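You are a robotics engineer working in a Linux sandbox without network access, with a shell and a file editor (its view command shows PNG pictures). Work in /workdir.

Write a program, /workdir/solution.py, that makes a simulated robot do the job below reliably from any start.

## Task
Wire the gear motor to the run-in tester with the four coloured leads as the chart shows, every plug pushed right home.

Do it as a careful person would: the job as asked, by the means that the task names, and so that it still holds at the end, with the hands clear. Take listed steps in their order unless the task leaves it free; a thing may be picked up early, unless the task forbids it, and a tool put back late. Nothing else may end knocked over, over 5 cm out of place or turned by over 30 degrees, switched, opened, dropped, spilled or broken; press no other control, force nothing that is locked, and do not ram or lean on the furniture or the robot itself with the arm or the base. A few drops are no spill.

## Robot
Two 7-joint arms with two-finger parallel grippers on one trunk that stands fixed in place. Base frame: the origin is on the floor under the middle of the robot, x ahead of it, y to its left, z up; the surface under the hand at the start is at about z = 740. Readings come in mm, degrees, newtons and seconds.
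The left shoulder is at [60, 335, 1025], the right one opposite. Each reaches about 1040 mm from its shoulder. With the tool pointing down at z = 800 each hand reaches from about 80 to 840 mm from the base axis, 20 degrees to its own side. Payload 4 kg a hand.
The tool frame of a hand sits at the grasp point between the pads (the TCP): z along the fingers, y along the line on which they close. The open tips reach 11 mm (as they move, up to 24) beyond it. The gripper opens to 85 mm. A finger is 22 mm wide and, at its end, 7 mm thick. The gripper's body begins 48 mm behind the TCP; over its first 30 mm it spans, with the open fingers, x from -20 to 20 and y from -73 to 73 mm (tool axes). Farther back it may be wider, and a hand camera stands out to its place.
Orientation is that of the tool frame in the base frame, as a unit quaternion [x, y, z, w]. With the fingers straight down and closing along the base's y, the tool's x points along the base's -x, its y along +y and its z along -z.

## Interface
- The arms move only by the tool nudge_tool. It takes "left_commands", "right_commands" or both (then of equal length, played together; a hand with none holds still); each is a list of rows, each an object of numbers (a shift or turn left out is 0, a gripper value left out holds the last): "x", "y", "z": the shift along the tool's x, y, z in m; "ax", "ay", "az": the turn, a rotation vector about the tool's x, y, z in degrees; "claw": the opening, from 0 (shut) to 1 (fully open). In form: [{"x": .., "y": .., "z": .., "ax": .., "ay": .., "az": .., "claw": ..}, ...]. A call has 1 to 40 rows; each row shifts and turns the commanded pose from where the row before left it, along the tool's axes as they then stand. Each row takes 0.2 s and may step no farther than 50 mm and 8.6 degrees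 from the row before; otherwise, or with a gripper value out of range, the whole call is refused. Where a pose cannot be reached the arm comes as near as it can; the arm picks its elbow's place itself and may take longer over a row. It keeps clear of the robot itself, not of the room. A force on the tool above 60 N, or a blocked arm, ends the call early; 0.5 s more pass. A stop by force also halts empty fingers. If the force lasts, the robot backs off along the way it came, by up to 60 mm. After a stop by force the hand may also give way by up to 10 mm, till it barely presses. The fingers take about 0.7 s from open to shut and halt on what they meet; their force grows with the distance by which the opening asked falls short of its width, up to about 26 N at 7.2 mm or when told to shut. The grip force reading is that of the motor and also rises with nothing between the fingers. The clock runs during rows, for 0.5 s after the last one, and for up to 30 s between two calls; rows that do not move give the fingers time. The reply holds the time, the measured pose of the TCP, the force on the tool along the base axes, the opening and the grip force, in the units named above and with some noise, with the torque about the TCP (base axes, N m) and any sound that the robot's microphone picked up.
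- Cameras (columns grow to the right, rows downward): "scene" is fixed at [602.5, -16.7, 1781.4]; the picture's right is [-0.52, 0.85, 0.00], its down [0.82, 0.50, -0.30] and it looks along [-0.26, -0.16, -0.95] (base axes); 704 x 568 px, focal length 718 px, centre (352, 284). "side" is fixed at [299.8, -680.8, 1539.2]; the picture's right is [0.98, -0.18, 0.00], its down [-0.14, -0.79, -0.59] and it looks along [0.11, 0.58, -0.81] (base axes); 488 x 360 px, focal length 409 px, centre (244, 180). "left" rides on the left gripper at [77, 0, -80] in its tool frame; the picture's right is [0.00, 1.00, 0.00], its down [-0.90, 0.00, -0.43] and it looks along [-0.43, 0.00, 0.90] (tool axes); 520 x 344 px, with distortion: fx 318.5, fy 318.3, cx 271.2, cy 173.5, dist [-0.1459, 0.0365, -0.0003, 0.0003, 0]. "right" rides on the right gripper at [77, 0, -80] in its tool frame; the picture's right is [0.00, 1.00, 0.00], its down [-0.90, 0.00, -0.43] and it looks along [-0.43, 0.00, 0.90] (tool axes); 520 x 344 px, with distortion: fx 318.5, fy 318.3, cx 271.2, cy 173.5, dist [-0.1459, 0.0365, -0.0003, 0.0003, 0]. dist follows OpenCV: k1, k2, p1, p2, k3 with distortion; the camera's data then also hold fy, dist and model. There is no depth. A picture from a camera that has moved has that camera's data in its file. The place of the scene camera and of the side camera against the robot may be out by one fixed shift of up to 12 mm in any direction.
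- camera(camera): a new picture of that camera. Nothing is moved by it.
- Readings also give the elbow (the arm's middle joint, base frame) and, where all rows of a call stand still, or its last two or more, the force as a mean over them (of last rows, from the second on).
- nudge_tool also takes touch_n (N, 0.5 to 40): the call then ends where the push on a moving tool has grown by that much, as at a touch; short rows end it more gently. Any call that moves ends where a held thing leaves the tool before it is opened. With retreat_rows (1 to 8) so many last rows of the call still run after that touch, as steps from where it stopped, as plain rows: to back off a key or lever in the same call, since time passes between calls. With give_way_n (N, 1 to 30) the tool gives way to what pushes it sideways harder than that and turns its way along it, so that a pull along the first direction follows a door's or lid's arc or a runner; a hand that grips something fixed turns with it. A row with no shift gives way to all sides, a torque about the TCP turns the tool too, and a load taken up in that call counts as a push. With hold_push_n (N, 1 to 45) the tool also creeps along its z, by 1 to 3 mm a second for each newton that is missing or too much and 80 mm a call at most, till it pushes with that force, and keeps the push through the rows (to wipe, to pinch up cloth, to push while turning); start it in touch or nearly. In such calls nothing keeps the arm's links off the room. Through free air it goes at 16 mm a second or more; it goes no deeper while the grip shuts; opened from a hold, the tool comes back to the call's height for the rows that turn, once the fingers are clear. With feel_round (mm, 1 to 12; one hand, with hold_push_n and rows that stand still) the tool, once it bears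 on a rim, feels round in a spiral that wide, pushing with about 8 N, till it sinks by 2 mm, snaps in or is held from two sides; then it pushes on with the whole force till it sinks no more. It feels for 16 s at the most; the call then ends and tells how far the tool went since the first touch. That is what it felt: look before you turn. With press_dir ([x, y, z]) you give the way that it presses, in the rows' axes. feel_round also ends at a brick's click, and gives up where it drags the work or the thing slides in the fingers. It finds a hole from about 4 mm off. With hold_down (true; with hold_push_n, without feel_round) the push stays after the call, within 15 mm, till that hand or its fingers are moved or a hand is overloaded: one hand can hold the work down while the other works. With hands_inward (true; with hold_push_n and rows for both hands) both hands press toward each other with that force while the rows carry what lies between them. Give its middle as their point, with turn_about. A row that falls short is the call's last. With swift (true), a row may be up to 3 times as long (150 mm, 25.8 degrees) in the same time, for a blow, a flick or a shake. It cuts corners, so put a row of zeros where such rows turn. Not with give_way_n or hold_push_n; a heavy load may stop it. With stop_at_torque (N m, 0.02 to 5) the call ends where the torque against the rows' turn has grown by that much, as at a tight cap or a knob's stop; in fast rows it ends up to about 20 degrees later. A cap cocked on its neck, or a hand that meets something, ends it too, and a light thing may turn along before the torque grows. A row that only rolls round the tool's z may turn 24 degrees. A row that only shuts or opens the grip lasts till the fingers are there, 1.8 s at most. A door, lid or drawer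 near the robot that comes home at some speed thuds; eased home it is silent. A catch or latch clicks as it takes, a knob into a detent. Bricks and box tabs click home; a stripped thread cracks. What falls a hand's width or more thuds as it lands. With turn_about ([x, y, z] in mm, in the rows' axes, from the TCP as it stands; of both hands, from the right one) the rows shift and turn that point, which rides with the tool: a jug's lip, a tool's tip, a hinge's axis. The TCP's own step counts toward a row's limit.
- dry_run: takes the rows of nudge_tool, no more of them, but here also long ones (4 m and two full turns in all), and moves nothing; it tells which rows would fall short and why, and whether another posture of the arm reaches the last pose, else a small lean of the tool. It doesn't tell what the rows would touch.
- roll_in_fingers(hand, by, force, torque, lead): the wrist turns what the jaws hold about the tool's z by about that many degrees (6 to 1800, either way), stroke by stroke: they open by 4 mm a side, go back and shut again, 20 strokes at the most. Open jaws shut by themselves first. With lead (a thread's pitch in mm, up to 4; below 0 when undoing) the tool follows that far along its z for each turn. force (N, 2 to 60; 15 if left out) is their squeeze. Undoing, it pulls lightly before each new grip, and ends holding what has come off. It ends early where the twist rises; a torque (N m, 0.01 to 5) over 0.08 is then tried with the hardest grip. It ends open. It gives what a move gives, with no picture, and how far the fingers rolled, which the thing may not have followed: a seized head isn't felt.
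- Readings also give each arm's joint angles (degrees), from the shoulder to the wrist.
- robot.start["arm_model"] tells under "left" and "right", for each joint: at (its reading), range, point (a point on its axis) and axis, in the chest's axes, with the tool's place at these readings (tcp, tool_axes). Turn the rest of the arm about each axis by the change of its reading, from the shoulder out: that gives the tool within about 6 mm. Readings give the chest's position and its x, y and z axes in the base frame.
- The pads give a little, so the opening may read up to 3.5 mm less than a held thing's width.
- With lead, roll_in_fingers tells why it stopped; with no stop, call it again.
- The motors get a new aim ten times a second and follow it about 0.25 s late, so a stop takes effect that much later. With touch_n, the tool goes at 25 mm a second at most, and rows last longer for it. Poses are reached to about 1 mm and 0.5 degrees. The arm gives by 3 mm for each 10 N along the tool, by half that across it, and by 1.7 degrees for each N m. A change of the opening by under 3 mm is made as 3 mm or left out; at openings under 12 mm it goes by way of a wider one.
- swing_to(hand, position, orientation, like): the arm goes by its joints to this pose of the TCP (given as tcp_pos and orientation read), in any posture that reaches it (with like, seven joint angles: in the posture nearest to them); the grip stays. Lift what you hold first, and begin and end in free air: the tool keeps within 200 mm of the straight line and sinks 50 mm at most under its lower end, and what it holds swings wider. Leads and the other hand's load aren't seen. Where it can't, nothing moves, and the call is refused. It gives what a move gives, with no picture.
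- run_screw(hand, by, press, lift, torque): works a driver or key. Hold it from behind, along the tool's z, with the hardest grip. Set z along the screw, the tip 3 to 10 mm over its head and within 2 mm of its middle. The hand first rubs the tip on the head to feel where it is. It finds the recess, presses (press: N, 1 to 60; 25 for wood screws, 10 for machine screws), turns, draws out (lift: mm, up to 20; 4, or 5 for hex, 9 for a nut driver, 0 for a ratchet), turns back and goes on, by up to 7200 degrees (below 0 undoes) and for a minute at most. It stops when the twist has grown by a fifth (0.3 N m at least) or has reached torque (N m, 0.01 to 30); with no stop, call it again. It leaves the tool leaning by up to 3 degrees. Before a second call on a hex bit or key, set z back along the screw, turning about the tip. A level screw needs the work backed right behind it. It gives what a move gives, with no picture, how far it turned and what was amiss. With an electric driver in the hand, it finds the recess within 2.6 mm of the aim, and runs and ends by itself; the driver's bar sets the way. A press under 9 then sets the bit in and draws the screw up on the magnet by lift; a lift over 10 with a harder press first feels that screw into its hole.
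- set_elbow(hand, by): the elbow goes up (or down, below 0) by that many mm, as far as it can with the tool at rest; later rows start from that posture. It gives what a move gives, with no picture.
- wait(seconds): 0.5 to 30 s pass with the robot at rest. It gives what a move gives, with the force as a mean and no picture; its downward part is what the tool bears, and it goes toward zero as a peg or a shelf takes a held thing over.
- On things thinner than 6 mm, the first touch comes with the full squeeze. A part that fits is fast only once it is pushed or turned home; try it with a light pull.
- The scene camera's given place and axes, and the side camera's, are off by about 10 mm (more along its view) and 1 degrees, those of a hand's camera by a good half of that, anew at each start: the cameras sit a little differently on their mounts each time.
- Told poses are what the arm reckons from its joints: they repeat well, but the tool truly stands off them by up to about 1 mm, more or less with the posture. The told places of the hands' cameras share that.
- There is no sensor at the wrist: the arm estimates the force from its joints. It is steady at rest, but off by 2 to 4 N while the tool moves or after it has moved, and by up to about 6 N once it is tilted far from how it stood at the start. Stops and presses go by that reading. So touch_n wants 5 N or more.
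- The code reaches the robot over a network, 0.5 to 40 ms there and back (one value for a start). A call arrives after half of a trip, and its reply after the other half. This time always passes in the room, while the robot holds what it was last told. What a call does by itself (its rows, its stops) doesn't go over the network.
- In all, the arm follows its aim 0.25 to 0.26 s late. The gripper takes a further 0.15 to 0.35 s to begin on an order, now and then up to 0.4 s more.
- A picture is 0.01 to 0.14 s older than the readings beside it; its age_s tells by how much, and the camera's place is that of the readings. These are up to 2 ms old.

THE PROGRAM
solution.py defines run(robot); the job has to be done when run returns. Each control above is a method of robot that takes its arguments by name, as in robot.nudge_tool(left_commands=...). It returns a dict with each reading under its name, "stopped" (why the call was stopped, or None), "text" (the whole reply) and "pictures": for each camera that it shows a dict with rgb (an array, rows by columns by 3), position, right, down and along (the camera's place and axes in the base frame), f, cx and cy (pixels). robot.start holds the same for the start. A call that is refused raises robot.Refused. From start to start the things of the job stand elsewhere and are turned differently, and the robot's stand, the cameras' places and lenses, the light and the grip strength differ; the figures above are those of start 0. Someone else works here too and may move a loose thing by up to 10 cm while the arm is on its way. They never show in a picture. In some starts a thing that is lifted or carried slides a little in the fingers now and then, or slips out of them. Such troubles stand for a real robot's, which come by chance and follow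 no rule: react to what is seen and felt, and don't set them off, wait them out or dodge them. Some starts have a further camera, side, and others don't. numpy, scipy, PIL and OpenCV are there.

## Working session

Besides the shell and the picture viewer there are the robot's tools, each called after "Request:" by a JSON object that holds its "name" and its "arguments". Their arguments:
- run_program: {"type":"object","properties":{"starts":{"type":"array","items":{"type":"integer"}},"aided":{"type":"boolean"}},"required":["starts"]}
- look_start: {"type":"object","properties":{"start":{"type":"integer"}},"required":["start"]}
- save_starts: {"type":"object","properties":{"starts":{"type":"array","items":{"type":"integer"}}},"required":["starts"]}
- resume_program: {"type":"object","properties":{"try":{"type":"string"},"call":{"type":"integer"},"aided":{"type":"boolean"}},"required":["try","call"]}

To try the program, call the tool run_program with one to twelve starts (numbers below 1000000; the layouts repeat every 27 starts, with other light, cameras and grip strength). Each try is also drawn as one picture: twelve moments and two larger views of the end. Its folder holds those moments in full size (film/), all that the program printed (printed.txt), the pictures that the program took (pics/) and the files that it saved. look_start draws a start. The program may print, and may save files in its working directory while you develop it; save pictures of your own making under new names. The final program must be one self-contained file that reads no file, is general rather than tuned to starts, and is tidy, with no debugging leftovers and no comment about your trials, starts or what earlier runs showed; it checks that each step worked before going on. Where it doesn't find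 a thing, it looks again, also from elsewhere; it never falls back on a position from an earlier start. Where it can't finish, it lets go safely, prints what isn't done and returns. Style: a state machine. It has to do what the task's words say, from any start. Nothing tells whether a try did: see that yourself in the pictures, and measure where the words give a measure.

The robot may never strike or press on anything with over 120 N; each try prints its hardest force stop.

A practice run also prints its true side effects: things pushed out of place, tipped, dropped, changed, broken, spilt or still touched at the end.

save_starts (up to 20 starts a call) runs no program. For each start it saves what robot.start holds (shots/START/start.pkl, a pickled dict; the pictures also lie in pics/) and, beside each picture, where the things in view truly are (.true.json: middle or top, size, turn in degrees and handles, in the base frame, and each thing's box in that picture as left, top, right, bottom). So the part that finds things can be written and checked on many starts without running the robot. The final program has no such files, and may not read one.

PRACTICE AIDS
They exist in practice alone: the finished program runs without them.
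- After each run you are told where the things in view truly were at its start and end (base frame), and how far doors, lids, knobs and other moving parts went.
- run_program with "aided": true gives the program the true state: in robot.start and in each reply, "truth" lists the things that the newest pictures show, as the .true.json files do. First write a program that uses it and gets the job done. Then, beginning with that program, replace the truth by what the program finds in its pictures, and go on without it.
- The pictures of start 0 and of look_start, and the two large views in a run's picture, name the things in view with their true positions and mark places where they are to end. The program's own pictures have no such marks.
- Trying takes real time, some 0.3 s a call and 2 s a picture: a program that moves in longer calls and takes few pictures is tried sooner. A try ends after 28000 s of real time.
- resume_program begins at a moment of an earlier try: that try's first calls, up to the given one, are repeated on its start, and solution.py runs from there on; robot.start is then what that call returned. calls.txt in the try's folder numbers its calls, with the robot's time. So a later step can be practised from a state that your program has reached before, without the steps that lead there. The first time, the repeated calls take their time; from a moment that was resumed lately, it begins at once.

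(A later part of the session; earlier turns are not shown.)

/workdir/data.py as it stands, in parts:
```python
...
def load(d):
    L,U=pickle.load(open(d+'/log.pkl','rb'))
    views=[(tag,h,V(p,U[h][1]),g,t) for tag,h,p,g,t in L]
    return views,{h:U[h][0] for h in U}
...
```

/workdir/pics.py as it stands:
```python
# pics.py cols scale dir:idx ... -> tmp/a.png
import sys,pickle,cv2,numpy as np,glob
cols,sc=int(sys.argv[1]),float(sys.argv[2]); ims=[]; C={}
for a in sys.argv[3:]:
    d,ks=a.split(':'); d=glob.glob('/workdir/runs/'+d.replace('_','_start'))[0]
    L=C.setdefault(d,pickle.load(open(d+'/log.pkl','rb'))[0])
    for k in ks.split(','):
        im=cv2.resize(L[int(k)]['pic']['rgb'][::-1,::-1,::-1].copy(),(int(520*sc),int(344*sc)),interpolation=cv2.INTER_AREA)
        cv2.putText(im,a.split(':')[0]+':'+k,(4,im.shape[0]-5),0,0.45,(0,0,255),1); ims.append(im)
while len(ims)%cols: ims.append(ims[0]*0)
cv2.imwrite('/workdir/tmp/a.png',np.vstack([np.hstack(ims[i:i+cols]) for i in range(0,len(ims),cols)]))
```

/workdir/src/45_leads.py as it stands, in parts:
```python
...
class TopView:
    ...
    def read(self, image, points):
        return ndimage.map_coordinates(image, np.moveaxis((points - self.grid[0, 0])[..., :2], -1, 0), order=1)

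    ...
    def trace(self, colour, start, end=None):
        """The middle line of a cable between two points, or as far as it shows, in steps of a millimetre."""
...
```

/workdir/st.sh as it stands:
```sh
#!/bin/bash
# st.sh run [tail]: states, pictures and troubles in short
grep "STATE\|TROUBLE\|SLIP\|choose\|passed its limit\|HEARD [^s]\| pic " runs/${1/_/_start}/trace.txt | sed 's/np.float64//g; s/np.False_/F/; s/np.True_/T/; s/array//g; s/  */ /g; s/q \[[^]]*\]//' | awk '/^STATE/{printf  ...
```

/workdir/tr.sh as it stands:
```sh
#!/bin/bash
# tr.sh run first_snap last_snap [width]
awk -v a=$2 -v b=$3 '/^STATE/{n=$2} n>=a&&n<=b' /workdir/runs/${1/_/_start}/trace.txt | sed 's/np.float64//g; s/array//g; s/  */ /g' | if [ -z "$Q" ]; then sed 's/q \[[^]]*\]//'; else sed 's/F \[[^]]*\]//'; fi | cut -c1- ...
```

```bash
cd /workdir && ./tr.sh 041_232 24 26 | cut -c1-150;  ./tr.sh 041_232 32 39 | cut -c1-150; python pics.py 2 1.6 041_232:52,62,66,68; grep -h "black test plug" -r runs/035_start151/*.txt | head -2
```

```text
STATE 24 find_holes 283.0 black
 pic 49 l
 measure_grip (([12.5, -0.4, 48.3]), (55.1))
 socket [ 0.4 -0. 0. ]
 mv l 284.4 [411.7 -6.1 863.4] 180 -35 err 0.6 0.1  F [ 1. 0.3 -2.5] g 13.9 
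 mv l 288.1 [411.7 -6.1 848.4] 180 -35 err 1.1 0.5  F [4. 1.9 0.4] g 13.9 
 depth_in 8.9
 depth_in 8.9
 pic 50 r
 measure_grip (([12.7, 0.7, 48. ]), (55.1))
 socket [-0.1 0.3 0. ]
 mv r 289.5 [ 426.8 -353.8 921.7] 215 -35 err 1.2 0.4  F [-0.4 -0.2 1.2] g 13.9 
 mv r 293.2 [ 426.8 -353.8 906.7] 215 -35 err 1.8 0.6  F [-0.7 4.1 4. ] g 13.9 
 depth_in 8.8
 depth_in 8.8
STATE 25 push_home 293.2 black
 depth_in 8.9
 mv l 295.9 [410.6 -3.2 832.8] 180 -35 err 9.6 1.1  F [ 2.2 0.4 16.8] g 13.9 HEARD snap
 depth_in 16.0
 mv l 297.3 [411.4 -8.4 851.2] 180 -36 err 8.9 0.7  F [3.8 0.3 1.9] g 13.9 
 depth_in 8.8
 mv r 300.0 [ 425.2 -351.5 891. ] 215 -35 err 9.4 1.1  F [-5.9 -0.4 27.7] g 13.9 HEARD snap
 depth_in 16.2
 mv r 301.3 [ 428.6 -354.5 909.2] 215 -36 err 9.0 0.6  F [0.1 4.8 2.1] g 13.9 
 set_jaws (24.0, [23.6, 23.6], '')
 mv l 304.1 [376.6 -6.6 867.5] 181 -36 err 1.9 0.7  F [ 0.2 -0.9 -1.9] g 23.6 
 mv r 304.1 [ 399.3 -373.6 925.2] 215 -36 err 1.9 0.6  F [0.8 1.9 1.5] g 23.6 
STATE 26 inspect 304.1 black
 pic 51 l
 pic 52 r
 bare_panel 0.0
 bare_pin 0.002
 bare_panel 0.0
 bare_pin 0.004
STATE 32 find_holes 352.8 grey
 pic 61 l
 measure_grip (([12.5, -0.5, 49.3]), (54.9))
 socket [-0.2 -0.2 0. ]
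 mv l 354.2 [410.5 -43.9 864.1] 179 -35 err 1.0 0.2  F [ 2.2 -1.1 -0.3] g 13.9 
 mv l 357.9 [410.5 -44. 849.1] 180 -35 err 4.2 0.6  F [2.3 1.5 7.9] g 13.9 
 depth_in 6.2
 feel_round (368.2, Pose(point=([408.8, -42.7, 847.3]), azimuth=(178.2984683786641), tilt=(-36.25968121133957)), 'stopped in row 3 (left hand): it san
 depth_in 11.4
 pic 62 r
 measure_grip (([ 8.8, 0.8, 49.2]), (55.0))
 socket [0. 0.5 0. ]
 mv r 369.5 [ 424.9 -319.4 920.4] 220 -35 err 0.9 0.2  F [-0.8 1.2 0.9] g 13.9 
 mv r 373.2 [ 425. -319.4 905.4] 220 -35 err 1.3 0.3  F [-1. -0.7 3.5] g 13.9 
 depth_in 8.8
 depth_in 8.8
STATE 33 push_home 373.2 grey
 depth_in 11.4
 mv l 375.8 [407.4 -39.7 833.2] 178 -36 err 13.3 1.4  F [-0.9 -0.3 19.9] g 13.9 !!! 
 depth_in 12.1
 mv l 377.1 [407.6 -42. 844.2] 178 -38 err 1.7 0.5  F [ 0.1 -0.6 22.6] g 13.9 
 depth_in 12.5
 mv l 378.4 [407.6 -42. 843.8] 178 -38 err 1.9 0.1  F [-0.5 -0.9 24.7] g 13.9 
 depth_in 13.0
 mv l 380.1 [409.1 -47.6 861.4] 178 -38 err 16.1 1.5  F [ 3.5 -2. 1. ] g 13.9 !!! 
 depth_in 8.8
 mv r 382.8 [ 422.2 -317.7 889.9] 220 -35 err 9.3 1.4  F [-2.8 -4.7 29.7] g 13.9 HEARD snap
 depth_in 16.2
 mv r 384.1 [ 427. -320.7 907.7] 220 -36 err 9.0 0.8  F [1.1 0.1 5.7] g 13.9 
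 set_jaws (24.0, [23.6, 23.6], '')
 mv l 387.0 [373.8 -42.4 870.8] 178 -36 err 1.1 0.4  F [ 0.1 -1.1 -1.7] g 23.6 
 mv r 387.0 [ 398.3 -341.5 924. ] 220 -35 err 0.7 0.5  F [-0.9 0.4 1.9] g 23.6 
STATE 34 inspect 387.0 grey
 pic 63 l
 pic 64 r
STATE 35 take_again 387.0 grey
 mv l 388.6 [323.8 -44.4 970.1] 180 -10 err 0.8 0.5  F [-0.2 0.5 -1.9] g 23.6 
 mv r 388.6 [ 360. -373.2 970.1] 220 -10 err 0.9 0.3  F [ 0. -0.9 0.6] g 23.6 
 mv l 389.9 [376.1 -44.5 868.5] 180 -35 err 0.8 0.7  F [-0.5 -0.5 -2. ] g 23.6 
 mv l 392.5 [411.1 -44.4 843.5] 180 -35 err 0.8 0.5  F [ 0.1 -0.7 -1. ] g 23.6 
 set_jaws (0, [13.9], '')
 mv r 394.9 [ 400.1 -339.7 926.9] 220 -35 err 1.1 0.4  F [-2.1 1.4 0.4] g 23.6 
 mv r 397.4 [ 426.8 -317.1 901.9] 220 -35 err 0.7 0.4  F [-4.4 1.9 2.4] g 23.2 
 set_jaws (0, [13.9], '')
STATE 36 push_home 398.9 grey
 depth_in 12.4
 mv l 401.3 [410.3 -41.4 830.9] 180 -35 err 9.0 0.9  F [-0.3 0.1 13.2] g 13.9 HEARD snap
 depth_in 16.5
 mv l 402.4 [411.5 -45.8 848.3] 180 -36 err 8.5 0.9  F [ 1.7 -0.3 -0.8] g 13.9 
 depth_in 13.1
 mv r 404.7 [ 423. -315.9 889.3] 220 -35 err 12.8 1.5  F [-5.3 -4.6 34.4] g 13.9 !!! 
 depth_in 12.9
 mv r 406.2 [ 430.2 -318.5 913.7] 220 -36 err 12.2 1.1  F [-2.7 0.7 5.4] g 13.9 !!! 
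 set_jaws (24.0, [23.6, 23.6], '')
 mv l 409.1 [376.5 -44.3 864.9] 180 -35 err 0.8 0.1  F [ 0. -0.7 -2.3] g 23.6 
 mv r 409.1 [ 400.9 -339.9 926.8] 220 -36 err 0.9 0.4  F [-0.9 0.8 0.9] g 23.6 
STATE 37 inspect 409.1 grey
 pic 65 l
 pic 66 r
STATE 38 survey 409.1 grey
 mv l 410.6 [324.6 -43.9 980.1] 180 -5 err 0.7 0.9  F [ 0. -1.4 -0.4] g 23.6 
 mv r 410.6 [ 324.6 -339.1 980.1] 220 -5 err 0.7 0.2  F [-0.4 0.1 -0.4] g 23.6 
 mv l 414.0 [ 380. 480. 1060.] 180 0 err 3.5 0.5  F [-0.7 -0.2 -1.6] g 84.9 
 mv r 414.0 [ 380. -480. 1060.] 180 0 err 0.8 0.4  F [-0.9 -0.4 0.4] g 85.2 
STATE 39 inspect_all 414.0 grey
 mv l 418.9 [324.1 -16.2 970.1] 175 -10 err 4.8 0.5  F [-0.5 -0.4 -0.8] g 24.5 
 mv r 418.9 [ 354.4 -264.4 970.1] 145 -10 err 1.2 0.5  F [-0.8 -0.2 -0.2] g 23.6 
 mv l 420.6 [376.1 -21. 875.5] 175 -35 err 0.9 0.4  F [ 0.5 0.2 -2. ] g 24.5 
 mv r 420.6 [ 397.2 -294.4 933.9] 145 -35 err 0.9 0.1  F [-0.9 1.4 0.9] g 23.6 
 pic 67 l
 pic 68 r
 bare_panel 0.0
 bare_pin 0.015
 bare_panel 0.0
 bare_pin 0.007
 bare_panel 0.0
 bare_pin 0.007
 bare_panel 0.0
 bare_pin 0.002
 bare_panel 0.0
 bare_pin -0.009
 bare_panel 0.0
 bare_pin -0.01
```

View /workdir/tmp/a.png

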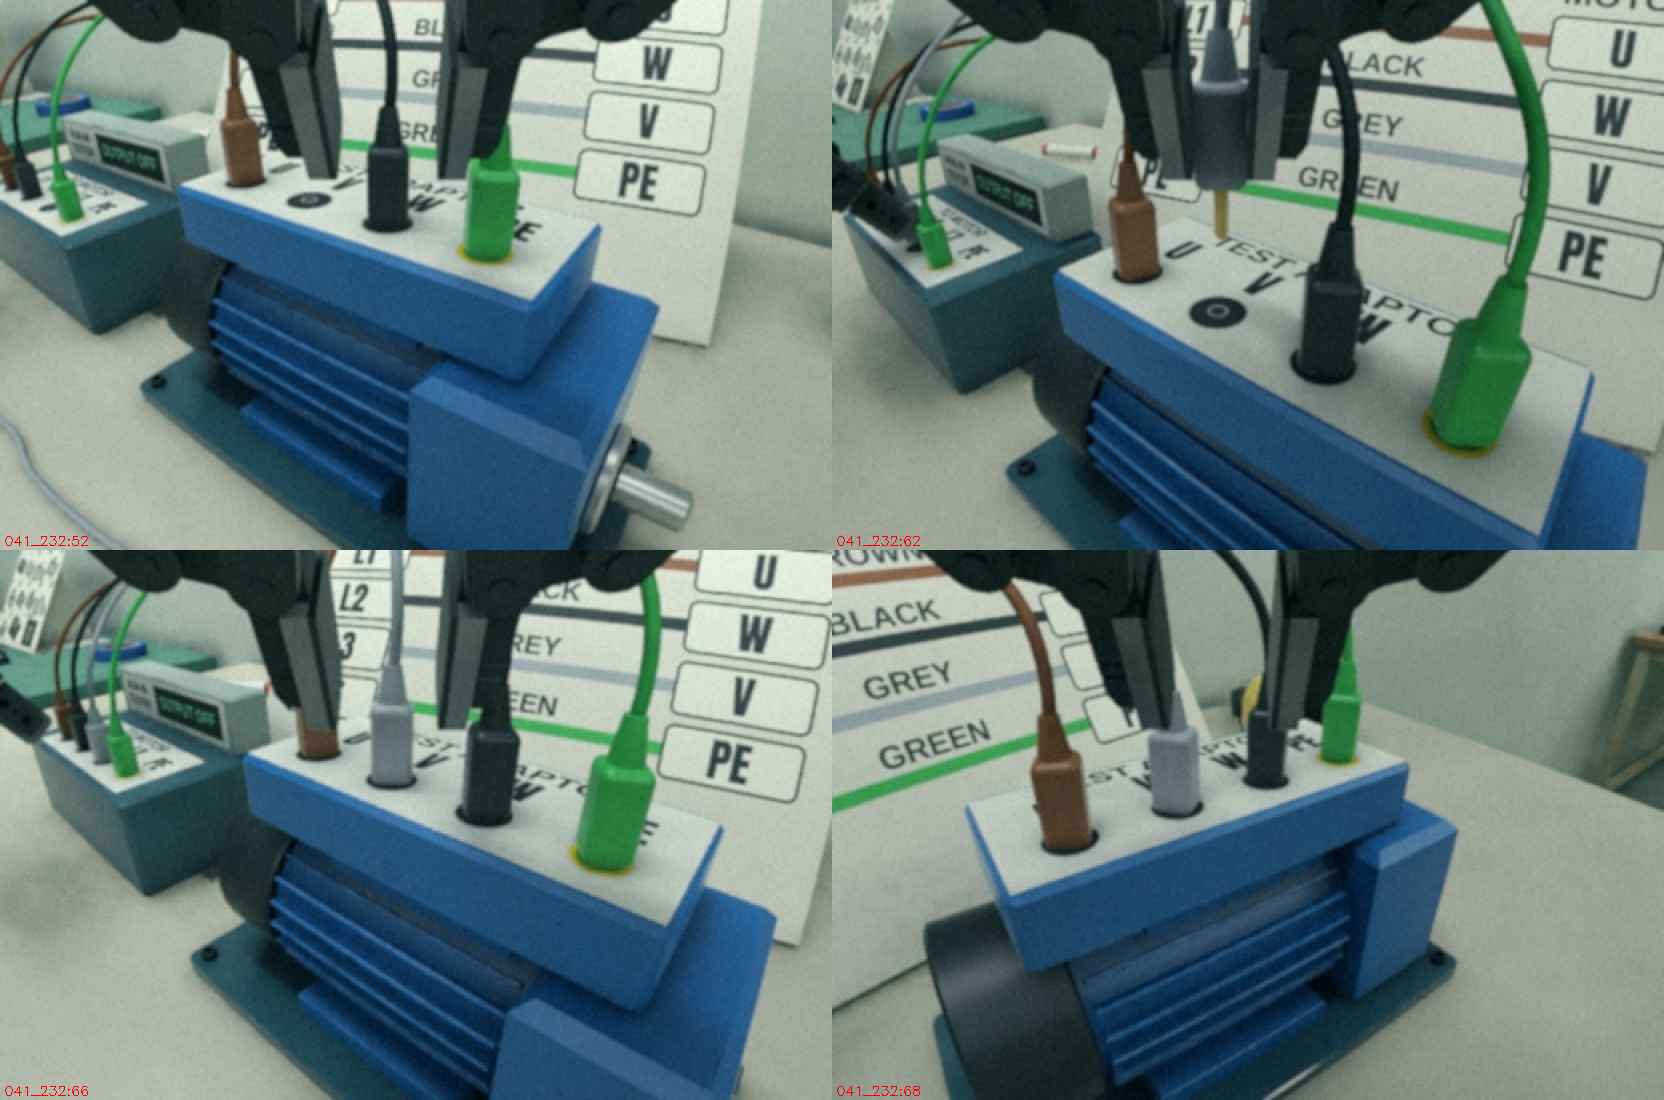

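```bash
cd /workdir && python - <<'EOF'
import pickle,glob,sys
sys.path.insert(0,'.')
L,S=pickle.load(open('runs/030_start124/log.pkl','rb'))
print(L[-1]['truth'][:3])
print(S[-1]['hands'][1]['unit'])
EOF
grep -c . runs/041_start232/calls.txt; cat $(ls shots/*/*.true.json shots/*/pics/*.true.json 2>/dev/null | head -1) | head -c 600
```

```text
[{'name': 'brown test lead', 'centre': [508.0, -118.0, 921.0], 'corners': [[430.0, 32.0, 848.0], [442.0, -269.0, 911.0], [526.0, -228.0, 949.0], [488.0, 7.0, 917.0]], 'top_z': 952.0}, {'name': 'brown test plug', 'centre': [429.0, 32.0, 822.0], 'size': [14.0, 14.0, 56.0], 'yaw': 1.0, 'tilt': 1, 'foot_top_z': [794.0, 850.0]}, {'name': 'brown test plug', 'centre': [441.0, -268.0, 880.0], 'size': [14.0, 14.0, 56.0], 'yaw': 155.0, 'tilt': 0, 'foot_top_z': [852.0, 908.0]}]
('motor', array([[ 440.94799823, -267.38521249,  868.5259194 ],
       [ 440.44235623, -305.38184821,  868.5259194 ],
       [ 439.93671423, -343.37848393,  868.5259194 ],
       [ 439.43107222, -381.37511966,  868.5259194 ]]))
356
{"time_s": 0.0, "things": [{"name": "brown test lead", "centre": [365.0, -110.0, 743.0], "corners": [[375.0, 134.0, 747.0], [376.0, -355.0, 747.0], [376.0, -355.0, 747.0], [375.0, 134.0, 747.0]], "top_z": 747.0, "box": [-6, 8, 282, 56]}, {"name": "brown test plug", "centre": [377.0, 160.0, 747.0], "size": [14.0, 14.0, 56.0], "yaw": -37.0, "tilt": 90, "foot_top_z": [740.0, 754.0], "box": [281, 33, 329, 48]}, {"name": "brown test plug", "centre": [375.0, -381.0, 747.0], "size": [14.0, 14.0, 56.0], "yaw": 110.0, "tilt": 90, "foot_top_z": [740.0, 754.0]}, {"name": "black test lead", "centre": [283
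```

```bash
cd /workdir && python - <<'EOF'
import pickle,glob,numpy as np
Z=[]
for p in glob.glob('runs/0[34]*_start*/log.pkl'):
    try: S=pickle.load(open(p,'rb'))[1]
    except Exception as e: continue
    if S[0]['state']=='turn_wrists' and S[-1]['hands'][1]['unit']: Z.append([h['unit'][1][0,2] for h in S[-1]['hands']])
Z=np.array(Z); print(len(Z),Z.mean(0),Z.std(0))
EOF
./st.sh 041_236 | cut -c1-240; ./st.sh 041_238 | grep take_again | cut -c1-240;  ./st.sh 041_230 | cut -c1-240
```

```text
60 [809.67876395 868.15016145] [0.36994142 0.32648143]
 0:turn_wrists 1:find_units(p0) 2:read_chart(p15) 3:survey(p16) 4:g
    choose ('take_first', 'black', 'left', ([325.7, 169.9, 745.3]), ([ 315.8, -372.1, 745.3]), F, {'brown': 2, 'black': 2, 'grey': 2, 'green': 2})
 5:take_first(p20) 6:take_second(p22) 7:carry 8:find_holes(p24) 9:push_home 10:inspect(p26) 11:survey(p28) 12:g
    choose ('take_first', 'green', 'right', ([ 421.3, -513.8, 745.3]), None, F, {'brown': 2, 'grey': 2, 'green': 2})
 13:take_first(p32) 14:draw_out 15:take_second(p34) 16:carry 17:find_holes(p36) 18:push_home 19:inspect(p38) 20:take_again 21:push_home 22:inspect(p40) 23:survey(p42) 24:g
    choose ('take_first', 'grey', 'right', ([ 446.6, -372.9, 745.3]), ([442.5, 160.8, 745.3]), F, {'brown': 2, 'grey': 2})
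 25:take_first(p46) 26:take_second(p48) 27:carry 28:find_holes(p50)
   TROUBLE a move fell short (out of reach)
 29:regroup 30:take_second(p51) 31:carry 32:find_holes(p53) 33:push_home 34:inspect(p55) 35:survey(p57) 36:g
    choose ('take_first', 'brown', 'left', ([474.6, 245.9, 745.3]), ([ 396.4, -291.3, 745.3]), F, {'brown': 2})
 37:take_first(p61) 38:take_second(p63) 39:carry 40:find_holes(p65) 41:push_home 42:inspect(p67) 43:survey 44:inspect_all(p69) 45:finish 46:report
 5:take_first(p21) 6:take_second(p23) 7:carry 8:find_holes(p25) 9:push_home 10:inspect(p27) 11:take_again 12:push_home 13:inspect(p29) 14:survey(p31) 15:g
 0:turn_wrists 1:find_units(p0) 2:read_chart(p16) 3:survey(p17) 4:g
    choose ('take_first', 'brown', 'left', ([359.8, 285.3, 745. ]), ([ 306. , -257.5, 745. ]), F, {'brown': 2, 'black': 2, 'grey': 2, 'green': 2})
 5:take_first(p21) 6:take_second(p23) 7:carry 8:find_holes(p25) 9:push_home 10:inspect(p28) 11:survey(p30) 12:g
    choose ('take_first', 'black', 'left', ([231., 195., 745.]), ([ 234.5, -349. , 745. ]), F, {'black': 2, 'grey': 2, 'green': 2})
 13:take_first(p34) 14:take_second(p36) 15:carry 16:find_holes(p38) 17:push_home 18:inspect(p40) 19:survey(p42) 20:g
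    choose ('take_first', 'green', 'left', ([287. , 158.4, 745. ]), ([ 286. , -387.5, 745. ]), F, {'grey': 2, 'green': 2})
 21:take_first(p46) 22:take_second(p48)
   TROUBLE the green plug does not lie free
 23:regroup 24:take_second(p49)
   TROUBLE the green plug does not lie free
 25:regroup 26:draw_out 27:take_second(p50) 28:carry 29:find_holes(p52) 30:push_home 31:inspect(p54) 32:survey(p56) 33:g
    choose ('take_first', 'grey', 'right', ([ 319.2, -373.1, 745. ]), None, F, {'grey': 2})
 34:take_first(p60) 35:draw_out 36:take_second(p62) 37:carry 38:find_holes(p64) 39:push_home 40:inspect(p66) 41:survey 42:inspect_all(p68) 43:finish 44:report
```

```bash
cd /workdir && ./tr.sh 041_236 17 18 | cut -c1-140; echo ...; ./tr.sh 041_236 27 29 | cut -c1-140; echo; ./tr.sh 041_238 8 9 | cut -c1-140; ./tr.sh 041_230 22 22 | cut -c1-140; python pics.py 3 1.15 041_236:36,37,50 041_238:25,26 041_230:48
```

```text
STATE 17 find_holes 216.7 green
 pic 36 l
 measure_grip (([12. , 0.1, 47.3]), (55.2))
 socket [-0.5 -0.4 0. ]
 mv l 218.1 [511.5 -32.9 863. ] 180 -35 err 0.6 0.3  F [-0.9 1.5 -0.1] g 13.9 
 mv l 221.8 [511.5 -32.9 848. ] 180 -35 err 1.0 0.5  F [-2.9 2.4 3.5] g 13.9 
 depth_in 9.0
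 depth_in 9.0
 pic 37 r
 measure_grip (([13.9, 0.2, 45.8]), (49.5))
 socket [ 0. -0.1 0. ]
 mv r 224.0 [ 522.5 -332.2 918.8] 180 -40 err 0.7 0.2  F [ 0.6 0.6 -1.3] g 13.9 
 mv r 227.7 [ 522.5 -332.2 903.8] 180 -40 err 4.3 0.4  F [0.1 0.2 1.3] g 13.9 stopped in row 16 (right hand): touch's li !!! 
 depth_in 5.5
 feel_round (236.9, Pose(point=([ 518.5, -331.7, 900.5]), azimuth=(179.9108084164111), tilt=(-45.79534641540127)), 'stopped in row 3 (right 
 depth_in 11.3
STATE 18 push_home 236.9 green
 depth_in 9.0
 mv l 239.7 [510. -30.3 832.4] 180 -35 err 9.2 0.7  F [-2. 1.7 14. ] g 13.9 HEARD snap
 depth_in 16.5
 mv l 241.0 [513. -34.1 850.2] 180 -36 err 8.9 0.4  F [-1.1 -0.3 3.2] g 13.9 
 depth_in 11.3
 mv r 243.5 [ 515.2 -331.8 886.3] 180 -46 err 13.7 2.0  F [-0.3 -1. 24.7] g 13.9 !!! 
 depth_in 11.3
 mv r 244.8 [ 517.1 -331.6 897.7] 180 -48 err 2.0 0.4  F [ 0.6 0.1 28.1] g 13.9 
 depth_in 11.2
 mv r 246.1 [ 517. -331.7 897.6] 180 -48 err 1.8 0.5  F [-0.2 0. 32.5] g 13.9 
 depth_in 11.3
 mv r 247.8 [ 521.6 -331.8 916.3] 180 -49 err 16.6 2.3  F [ 3.2 -1.4 1.5] g 13.9 !!! 
 set_jaws (24.0, [23.5, 23.5], '')
 mv l 251.2 [476.8 -32.3 866.5] 180 -35 err 1.3 0.5  F [-0.6 1.1 -0.8] g 23.5 
 mv r 251.2 [ 484.1 -332.2 924.9] 180 -46 err 2.0 0.6  F [ 2.7 0.3 -3.2] g 23.5 
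...
STATE 27 carry 325.2 grey
 mv l 329.2 [ 423.9 5.6 1140.3] 180 -10 err 1.3 0.5  F [ 0.4 -0.5 0.3] g 13.9 
 mv r 329.2 [ 436.4 -255.9 1140.3] 180 -10 err 0.7 0.2  F [ 0. -1.8 0.1] g 13.9 
 mv l 330.7 [ 528.9 5.6 1140.3] 180 -10 err 0.4 0.4  F [-0.7 0. 0.6] g 13.9 
 mv r 330.7 [ 541.4 -255.9 1140.3] 180 -10 err 1.3 0.4  F [-0.2 1.6 -0.6] g 13.9 
 mv l 332.6 [483.9 5.6 990.3] 180 -25 err 0.3 0.5  F [1. 0.4 0.9] g 13.9 
 mv r 332.6 [ 496.4 -255.9 990.3] 180 -25 err 1.5 0.4  F [-0.4 0. -0.4] g 13.9 
 mv l 334.4 [511.3 7.5 884.1] 180 -35 err 1.4 0.3  F [-0.2 1.1 0. ] g 13.9 
 mv r 334.4 [ 523.5 -255.6 940.8] 180 -35 err 1.3 0.1  F [ 1. -0.4 -1.1] g 13.9 
STATE 28 find_holes 334.4 grey
 pic 50 l
 measure_grip (([13.1, -0.2, 49.4]), (55.0))
 socket [-0.4 -0.1 0. ]
 mv l 335.8 [510.9 5.7 865.2] 180 -35 err 1.0 0.2  F [0.5 0.4 0.1] g 13.9 
 mv l 339.3 [510.9 5.7 850.2] 180 -35 err 3.7 0.7  F [2.1 1.9 6.4] g 13.9 
 depth_in 6.3
 feel_round (356.0, Pose(point=([510.9, 7.5, 848. ]), azimuth=(178.13323857970283), tilt=(-35.40623886383316)), None, ['the left tool went s
 mv l 357.1 [510.9 7.5 856. ] 178 -35 err 7.8 1.0  F [ -1.4 -11.4 -4.3] g 13.9 
 mv l 358.6 [517.1 6.1 881.9] 178 -35 err 11.0 2.0  F [-0.1 0.5 -0.1] g 14.3 !!! 
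TROUBLE a move fell short (out of reach)
STATE 29 regroup 358.6 grey
 mv l 362.0 [520.1 16.7 917.5] 179 -36 err 1.0 0.3  F [ 0.3 0.6 -0.7] g 14.3 
 mv r 363.7 [ 522.9 -255.5 974.7] 180 -35 err 0.9 0.1  F [ 0.6 0.2 -2. ] g 13.9 
 mv l 365.2 [425.2 16.4 980.3] 179 -5 err 1.0 0.4  F [0.8 0.2 0.1] g 13.9 
 mv r 365.2 [ 425.2 -255.9 980.3] 180 -5 err 1.0 0.7  F [ 2.3 0.4 -0.3] g 13.9 
 mv l 367.8 [425.2 0. 850.3] 110 -10 err 1.8 0.5  F [-0.6 0.8 0.6] g 13.9 
 mv r 370.9 [ 355.2 -381.1 980.3] 270 30 err 1.3 0.5  F [0.6 0.1 1.1] g 13.9 
 mv r 373.0 [ 355.2 -381.1 793.6] 270 55 err 0.9 0.2  F [ 1.3 -0.3 0.5] g 13.9 
 mv r 374.9 [ 355.2 -381.1 768.6] 270 55 err 1.0 0.1  F [ 1.4 -0.6 1.5] g 13.9 
 set_jaws (24.0, [23.5], '')
 mv r 377.1 [ 355.1 -381.5 794.6] 270 55 err 0.7 0.1  F [ 0.7 -1.2 0.7] g 23.5 

STATE 8 find_holes 124.5 black
 pic 25 l
 measure_grip (([12.8, -0. , 49. ]), (54.9))
 socket [-0.7 0. 0. ]
 mv l 125.9 [511.1 194. 864.3] 180 -35 err 1.4 0.1  F [-0.7 1.6 3. ] g 14.0 
 mv l 129.3 [511.1 193.9 849.3] 180 -35 err 8.8 0.7  F [-1.6 1.4 2. ] g 14.0 stopped in row 15 (left hand): touch's lin !!! 
 depth_in 1.0
 feel_round (135.0, Pose(point=([514.4, 195. , 852.9]), azimuth=(179.67460940404692), tilt=(-36.72668743539367)), 'stopped in row 3 (left ha
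 depth_in 5.9
 pic 26 r
 measure_grip (([11.6, -0.7, 45.8]), (55.1))
 socket [ 0.1 -0.2 0. ]
 mv r 136.4 [ 524. -143.7 919.5] 180 -35 err 0.9 0.1  F [0.4 0.5 0.4] g 14.0 
 mv r 139.9 [ 524. -143.8 904.5] 180 -35 err 4.3 0.3  F [-2.2 1.5 7.3] g 14.0 
 depth_in 5.6
 feel_round (141.8, Pose(point=([ 523.7, -143.9, 903.3]), azimuth=(180.0350671517799), tilt=(-35.63781121497514)), 'stopped in row 3 (right 
 depth_in 11.0
STATE 9 push_home 141.8 black
 depth_in 5.9
 mv l 144.7 [511.4 196.5 833.3] 180 -37 err 15.5 1.8  F [-5.5 0.8 30.9] g 14.0 !!! 
 depth_in 9.6
 mv l 146.1 [512.1 194.6 846.6] 180 -39 err 1.7 0.1  F [-6.6 1.1 32.7] g 14.0 
 depth_in 10.0
 mv l 147.4 [511.9 194.5 846.2] 180 -39 err 0.8 0.3  F [-5.6 1.3 31.8] g 14.0 
 depth_in 12.6
 mv l 149.1 [513. 191.2 861.7] 179 -39 err 16.2 1.8  F [-0.6 1.6 1.9] g 14.0 !!! 
 depth_in 11.0
 mv r 151.6 [ 520.9 -145.8 888.8] 180 -36 err 9.7 0.8  F [-1.1 1.6 15.8] g 14.0 HEARD snap
 depth_in 16.0
 mv r 152.9 [ 525.5 -142.4 907.2] 180 -36 err 9.3 0.8  F [0.7 1.8 0.4] g 14.0 
 set_jaws (24.0, [24.1, 24.1], '')
 mv l 155.7 [477. 194.3 870.8] 180 -37 err 1.1 0.4  F [-0.3 0.4 -0.4] g 24.1 
 mv r 155.7 [ 488.6 -144. 923.3] 180 -36 err 0.4 0.2  F [ 1. 1.9 -1. ] g 24.1 
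STATE 22 take_second 279.9 green
 mv l 282.4 [325. 77.5 850. ] 110 -10 err 0.6 0.3  F [ 1.1 -0.8 0.5] g 14.1 
 mv r 285.8 [ 286. -322.7 960. ] 270 30 err 0.7 0.3  F [ 0.6 -1.3 -1. ] g 27.5 
 mv r 287.3 [ 286. -322.7 823.4] 270 30 err 1.5 0.3  F [ 1.1 -2.4 0. ] g 27.5 
 pic 48 r
 clutter (([ 286.5, -383.4, 747. ]), 270, (0.94), 'cables', 253, 'bodies', 167)
TROUBLE the green plug does not lie free
```

View /workdir/tmp/a.png

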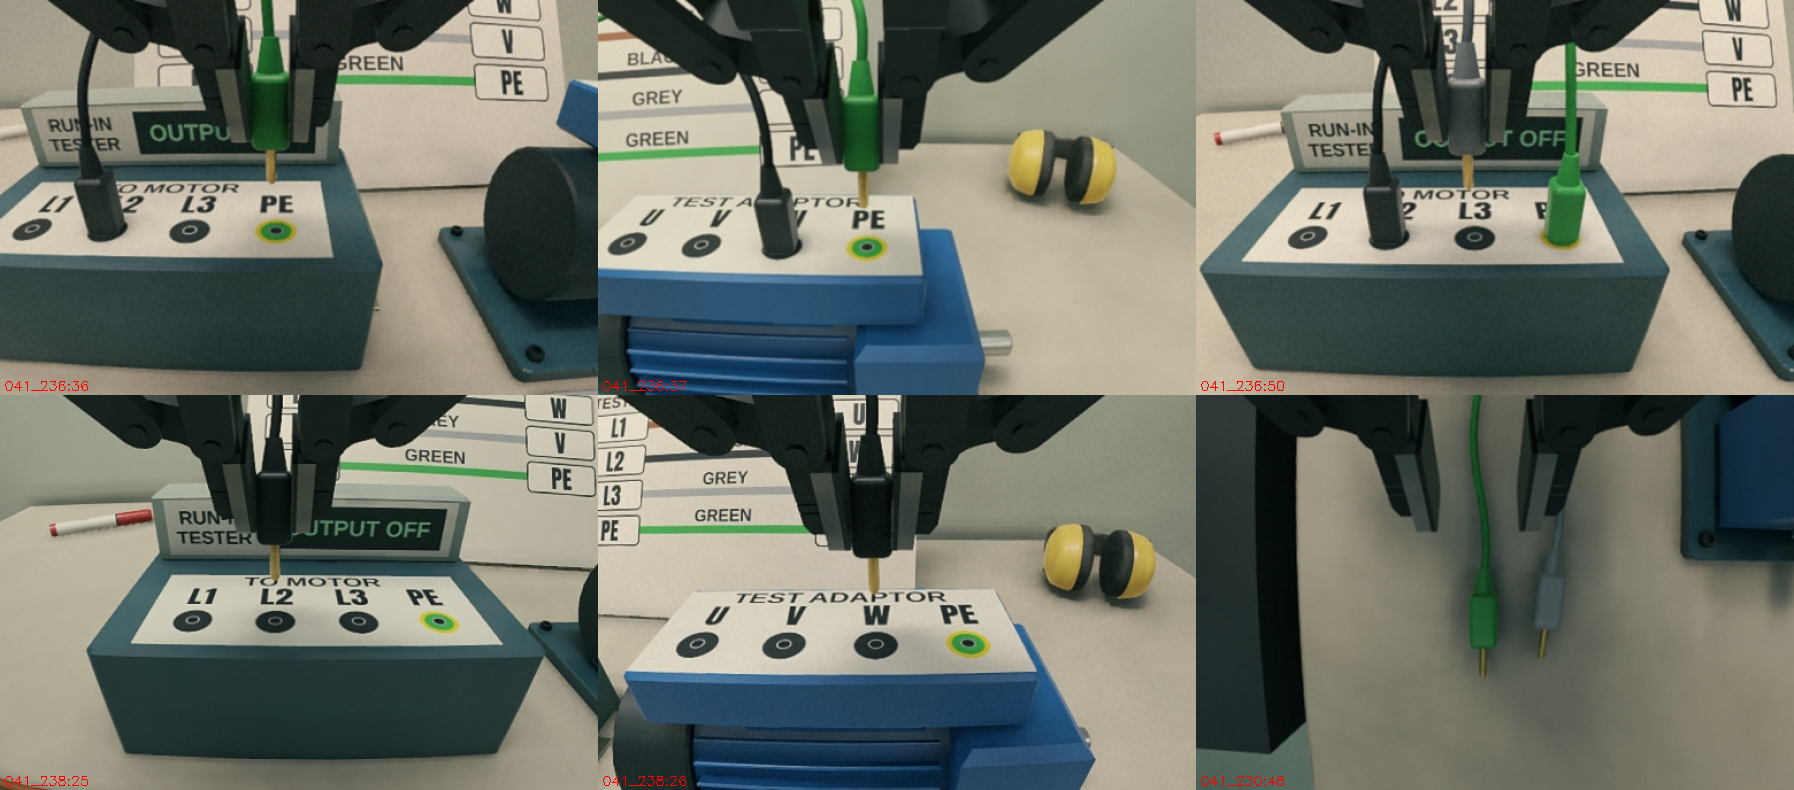

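```bash
cd /workdir && python - <<'EOF'
import glob,re
rows=[]
for p in sorted(glob.glob('runs/0[34]*_start*/trace.txt')):
    if int(p[5:8])<30: continue
    T=open(p).read().split('\n')
    for i,l in enumerate(T):
        if l.startswith('  feel_round'):
            land=float(T[i-1].split()[1]); mv=T[i-2]
            after=T[i+1].split()[1] if 'depth_in' in T[i+1] else '-'
            g=[x for x in T[i-6:i] if 'measure_grip' in x]
            pitch=re.findall(r'[-\d.]+', g[-1].replace('np.float64',''))[-1] if g else ''
            went=re.search(r'first touch: ([^\]]*)',l)
            rows.append((land,'touch' if 'touch' in mv else '-', re.search(r'F \[([^\]]*)\]',mv).group(1).split()[-1], after, pitch, p[5:17], 'sank' if 'it sank' in l else 'NO', went and went.group(1)[:60]))
for r in sorted(rows): print(*r)
EOF
```

```text
Traceback (most recent call last):
  File "<stdin>", line 13, in <module>
AttributeError: 'NoneType' object has no attribute 'group'
```

```bash
cd /workdir && cat > tmp/t101.py <<'EOF'
import glob,re,sys
rows=[]; n=0
for p in sorted(glob.glob('runs/0[3-9]*_start*/trace.txt')):
    if int(p[5:8])<int(sys.argv[1]): continue
    T=open(p).read().split('\n')
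    for i,l in enumerate(T):
        n+=l.startswith('  socket')
        if l.startswith('  feel_round'):
            land=float(T[i-1].split()[1]); mv=[x for x in T[i-4:i] if ' mv ' in x][-1]
            after=T[i+1].split()[1] if 'depth_in' in T[i+1] else '-'
            g=[x for x in T[i-7:i] if 'measure_grip' in x]
            pitch=re.findall(r'[-\d.]+', g[-1].replace('np.float64',''))[-1] if g else ''
            went=re.search(r'first touch: ([^\]]*)',l)
            rows.append((land,'touch' if 'touch' in mv else '-', re.search(r'F \[([^\]]*)\]',mv).group(1).split()[-1], after, pitch, p[5:17], 'sank' if 'it sank' in l else 'NO', went and went.group(1)[:50]))
print(n)
for r in sorted(rows,key=lambda r:r[0]): print(*r)
EOF
python tmp/t101.py 30
```

```text
Traceback (most recent call last):
  File "/workdir/tmp/t101.py", line 9, in <module>
    land=float(T[i-1].split()[1]); mv=[x for x in T[i-4:i] if ' mv ' in x][-1]
                                      ~~~~~~~~~~~~~~~~~~~~~~~~~~~~~~~~~~~~^^^^
IndexError: list index out of range
```

```bash
cd /workdir && sed -i 's/land=float(T\[i-1\].split()\[1\]); mv=\[x for x in T\[i-4:i\] if . mv . in x\]\[-1\]/mv=([x for x in T[i-4:i] if " mv " in x] or [None])[-1]\n            if not mv or "depth_in" not in T[i-1]: continue\n            land=float(T[i-1].split()[1])/' tmp/t101.py && python tmp/t101.py 30
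```

```text
515
-3.1 touch 1.5 6.4 55.3 030_start108 sank [-6.5, 1.5, -9.4
-3.1 touch 4. 7.4 55.1 030_start119 sank [-6.8, 1.1, -10.3
-3.0 touch -1.3 7.6 54.6 030_start129 sank [-6.5, 0.5, -10.5
-2.8 touch 1.3 8.1 55.1 041_start230 sank [-6.9, 0.5, -11.2
-2.8 touch 3.6 8.3 56.3 041_start231 sank [-7.3, 0.9, -11.2
-2.7 touch 0.5 7.6 55.1 033_start135 sank [-6.2, 1.0, -10.7
-2.6 touch 4.3 8.3 55.0 030_start115 sank [-7.4, 0.8, -11.2
-2.6 touch 5.2 8.4 55.5 030_start115 sank [-7.2, 2.0, -11.3
-2.6 touch 1.7 9.1 55.3 030_start119 sank [-7.6, 1.2, -11.5
-2.5 touch 2. 7.6 54.8 030_start119 sank [-7.2, 1.3, -10.4
-2.5 touch 1.3 7.0 54.9 030_start120 sank [-7.5, 0.8, -9.7
-2.5 touch 2.3 7.9 55.1 041_start236 sank [-6.6, 1.3, -10.2
-2.4 touch 1.1 7.1 55.2 030_start127 sank [-8.8, 1.2, -10.0
-2.0 touch 2.7 7.1 55.0 030_start127 sank [-5.5, -0.2, -9.9
-1.4 touch -0.6 10.0 54.5 041_start227 sank [-7.6, 1.0, -12.2
-1.2 touch -1.1 9.2 55.1 033_start130 sank [-4.9, 1.0, -10.7
-0.4 touch -2.5 10.6 55.3 033_start130 sank [-3.1, -0.8, -11.2
-0.1 touch 0.7 9.9 55.5 033_start132 sank [-1.9, -0.9, -10.3
0.0 touch -0.8 10.0 55.0 030_start125 sank [-1.3, -0.1, -9.9
0.1 touch 1.6 10.0 55.3 035_start158 sank [-2.2, -0.2, -10.3
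0.2 touch 0.7 10.0 55.1 030_start108 sank [-2.0, -0.1, -10.3
0.2 touch -1.2 10.1 54.9 033_start132 sank [-2.4, 0.0, -10.5
0.3 touch 1.4 10.4 55.5 033_start139 sank [-1.8, 0.7, -10.2
0.5 touch 0.5 10.4 55.2 030_start125 sank [-2.1, 0.4, -10.5
0.5 touch 2.2 6.0 54.7 035_start150 sank [1.8, -0.9, -6.0
0.5 touch 1.5 10.2 55.1 036_start220 sank [-0.7, -0.4, -6.0
0.5 touch 0.9 10.7 55.1 036_start237 sank [-1.8, -0.2, -10.2
0.6 touch -1.2 9.6 54.9 030_start113 sank [-0.8, 0.9, -8.9
0.6 touch 0.2 10.4 54.9 030_start125 sank [-1.3, 0.6, -10.2
0.6 touch 1.5 10.5 55.3 036_start222 sank [-0.7, 0.1, -8.9
0.6 touch 1.7 10.5 54.9 036_start223 sank [-0.6, 0.0, -6.0
0.6 touch 2.9 10.6 55.2 041_start227 sank [-1.3, 0.2, -10.0
0.8 touch -1.8 10.8 54.7 030_start108 sank [-0.8, -0.1, -5.9
0.8 touch -1.3 10.1 55.1 036_start218 sank [-0.4, 0.1, -5.4
0.9 touch 0.8 10.8 55.0 036_start222 sank [-1.9, 0.6, -10.5
0.9 touch 0.9 6.8 55.1 036_start226 sank [3.4, 1.8, -6.0
0.9 touch 0.4 10.1 54.9 036_start237 sank [-1.1, -0.1, -6.7
1.0 touch -0.8 10.6 55.2 033_start131 sank [-1.9, 0.5, -10.2
1.0 touch -1.3 10.4 55.1 033_start138 sank [-1.2, 0.4, -9.8
1.0 touch -1. 9.8 55.2 041_start235 sank [-1.3, 0.3, -6.2
1.0 touch 2. 5.9 54.9 041_start238 sank [3.6, 1.2, -5.3
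1.1 touch 1.9 10.2 54.9 033_start134 sank [-2.5, 0.1, -10.0
1.1 touch -0.3 10.7 55.0 033_start137 sank [-1.1, 0.3, -9.8
1.1 touch 2.2 12.3 54.8 033_start139 sank [-0.1, -0.6, -12.5
1.1 touch 0.9 10.5 55.4 041_start230 sank [-1.5, 0.0, -9.9
1.1 touch 0.9 11.7 54.5 041_start232 sank [-0.2, -1.1, -12.6
1.2 touch -0.5 10.7 54.9 033_start131 sank [-1.2, 0.0, -10.0
1.2 touch 0.5 10.9 55.1 033_start132 sank [-1.4, 0.0, -10.0
1.2 touch 0.9 10.8 55.1 033_start143 sank [-0.8, 0.2, -6.0
1.3 touch -0.2 10.9 55.3 030_start117 sank [-1.4, 0.0, -9.9
1.3 touch -0.2 10.7 55.2 030_start125 sank [-1.3, 0.1, -9.7
1.3 touch 1.9 10.8 46.5 033_start136 sank [2.7, 1.6, -10.3
1.3 touch -1.2 10.5 54.8 033_start141 sank [-1.0, 0.1, -9.7
1.3 touch -1.1 10.2 55.1 035_start146 sank [-1.3, -0.4, -6.7
1.3 touch 0.2 10.7 55.0 036_start237 sank [-0.5, 0.2, -5.8
1.4 touch 2.2 11.8 49.0 033_start133 sank [3.2, 0.3, -10.9
1.4 touch 2.3 12.0 49.7 033_start141 sank [0.9, -1.0, -10.9
1.4 touch 1.3 10.8 54.9 035_start148 sank [-0.6, -0.4, -6.1
1.4 touch 0.5 10.1 55.3 041_start236 sank [-1.3, -0.2, -6.6
1.6 touch -0.4 10.5 54.7 036_start221 sank [2.4, -1.2, -10.2
1.7 touch -0.3 7.1 54.6 033_start141 sank [3.0, 1.5, -5.7
1.8 touch -0.3 10.9 55.2 030_start108 sank [-0.8, 0.0, -5.8
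1.9 touch 1.9 13.1 54.4 033_start136 sank [3.7, -0.9, -11.8
2.0 touch 1.7 11.5 54.7 033_start137 sank [5.2, -0.4, -10.7
2.1 touch 2.6 13.1 50.1 030_start117 sank [3.1, 2.1, -11.8
2.2 touch 1.2 12.7 68.1 040_start222 sank [2.8, -0.9, -11.2
2.3 touch -0.2 13.2 66.7 033_start132 sank [1.9, -0.4, -11.1
2.3 touch 2.2 12.4 68.2 039_start222 sank [0.4, -0.2, -9.2
4.9 - 4.4 11.2 55.0 041_start235 sank [-2.9, 0.7, -6.5
5.0 - 8.4 8.7 55.1 033_start130 sank [-1.1, 0.5, -4.1
5.3 - 9.2 10.7 54.9 041_start235 sank [-0.5, -0.3, -5.5
5.4 - 10.5 10.9 55.1 041_start238 sank [-2.5, 1.0, -5.8
5.5 - 7.5 10.1 55.2 033_start139 sank [-1.2, -0.7, -4.4
5.5 touch 1.3 11.3 49.5 041_start236 sank [-4.0, 0.1, -7.6
5.6 - 7.3 11.0 55.1 041_start238 sank [-0.4, -0.1, -5.3
5.7 - 7. 11.0 54.9 036_start237 sank [-0.3, -0.2, -5.4
5.7 - 5.7 - 54.7 041_start227 NO [-0.1, 1.3, -6.0
5.8 - 5.6 11.2 55.1 033_start133 sank [-0.4, 0.1, -5.3
5.8 - 4.9 11.5 61.0 033_start136 sank [0.5, 0.0, -5.7
5.8 - 6.6 12.0 55.2 034_start119 sank [-2.1, -0.5, -6.6
5.8 - 6.3 11.9 55.1 035_start146 sank [-0.1, -0.1, -5.9
5.8 - 11.5 9.2 54.9 035_start148 sank [-0.2, -0.1, -3.3
5.8 - 5.1 15.3 55.4 035_start154 sank [0.1, -1.5, -9.3
5.8 - 8.9 11.9 54.8 040_start222 sank [-3.7, 0.2, -6.3
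5.8 - 8.2 - 55.0 041_start230 NO [-1.2, -1.2, -2.7
5.8 - 7.6 9.6 54.7 041_start230 sank [-1.6, -1.9, -4.2
5.9 - 10.5 10.7 55.2 031_start119 sank [-0.5, -0.4, -5.1
5.9 - 7.2 11.2 55.2 033_start141 sank [-0.4, 0.0, -5.2
5.9 - 6.2 11.1 55.2 033_start143 sank [-0.3, 0.1, -5.5
5.9 - 10.6 11.0 55.2 034_start119 sank [-0.5, 0.0, -5.3
5.9 - 6.2 11.2 55.0 035_start147 sank [-3.0, -2.4, -6.4
5.9 - 8. 10.1 55.0 036_start221 sank [-3.2, 0.5, -4.8
5.9 - 4.7 10.9 54.9 036_start224 sank [-0.3, -0.4, -4.8
6.0 - 6.1 11.9 55.0 033_start138 sank [-1.6, -0.8, -5.7
6.0 - 6.4 12.8 60.5 033_start139 sank [-2.2, -1.4, -5.9
6.0 - 4.9 11.0 54.8 035_start156 sank [-0.3, 0.2, -5.0
6.0 - 9.6 12.0 54.9 041_start236 sank [-3.1, 0.4, -6.3
6.1 - 6.9 11.7 55.2 031_start119 sank [-2.4, -0.8, -5.7
6.1 - 5. 12.0 48.1 033_start133 sank [0.7, 0.2, -5.7
6.1 - 3.6 12.2 55.1 035_start146 sank [0.2, 0.2, -5.8
6.1 - 4.4 11.7 54.7 041_start232 sank [-2.1, 2.5, -5.5
6.1 - 9.6 10.0 55.2 041_start235 sank [-0.1, 0.2, -4.2
6.1 - 4.6 11.4 54.9 041_start236 sank [-0.2, 0.0, -5.3
6.2 - 5.8 11.3 55.3 033_start133 sank [-0.3, 0.1, -5.3
6.2 - 5.6 12.1 55.1 033_start133 sank [0.0, 0.1, -5.7
6.2 - 6.7 - 54.9 033_start135 NO [-2.1, -0.6, -6.6
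6.2 - 9.3 11.2 55.1 035_start148 sank [-1.5, 0.1, -5.4
6.2 - 7.8 9.8 55.0 035_start156 sank [-0.1, 0.1, -3.6
6.2 - 6.8 11.4 54.7 036_start220 sank [-1.2, -0.7, -5.2
6.2 - 6.4 11.2 54.3 036_start221 sank [-0.9, 0.1, -5.4
6.2 - 5.6 10.8 54.9 036_start224 sank [-1.0, -0.1, -5.2
6.2 - 7.9 11.4 54.9 041_start232 sank [-3.8, 1.4, -5.4
6.3 - 8. 11.9 54.8 035_start146 sank [0.8, 0.2, -5.1
6.3 - 7.4 11.2 55.1 035_start150 sank [0.5, 1.1, -4.5
6.3 - 5.3 12.0 55.0 035_start152 sank [0.0, 0.5, -5.5
6.3 - 6. 11.7 55.1 035_start155 sank [-0.2, -0.1, -5.5
6.3 - 8.3 11.8 54.9 036_start226 sank [-2.8, 0.3, -5.6
6.3 - 6.8 11.6 54.9 039_start222 sank [-1.2, 0.3, -5.3
6.3 - 6.4 - 55.0 041_start236 NO [-1.5, 1.5, -5.9
6.3 - 5.5 11.6 54.9 041_start236 sank [-0.1, -0.5, -5.2
6.4 - 7.4 11.3 55.0 033_start135 sank [0.0, 0.0, -5.0
6.4 - 5.6 11.8 55.0 035_start149 sank [0.3, -0.2, -5.5
6.4 - 6.4 11.2 55.1 036_start237 sank [-0.4, 0.0, -5.2
6.4 - 6.8 - 56.1 041_start231 NO [-1.5, -1.8, -6.8
6.5 - 4.2 12.3 63.6 032_start109 sank [0.7, -0.5, -5.6
6.5 - 7.3 12.1 55.0 033_start131 sank [-2.3, -0.3, -5.7
6.5 - 6.8 12.0 54.9 033_start133 sank [0.0, -0.1, -5.4
6.5 - 6.4 11.9 54.7 036_start216 sank [-1.9, -0.4, -5.7
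6.6 - 6.7 11.8 55.0 036_start220 sank [-1.8, -0.8, -5.5
6.9 - 6.4 12.7 54.9 036_start221 sank [0.5, -0.3, -2.0
```

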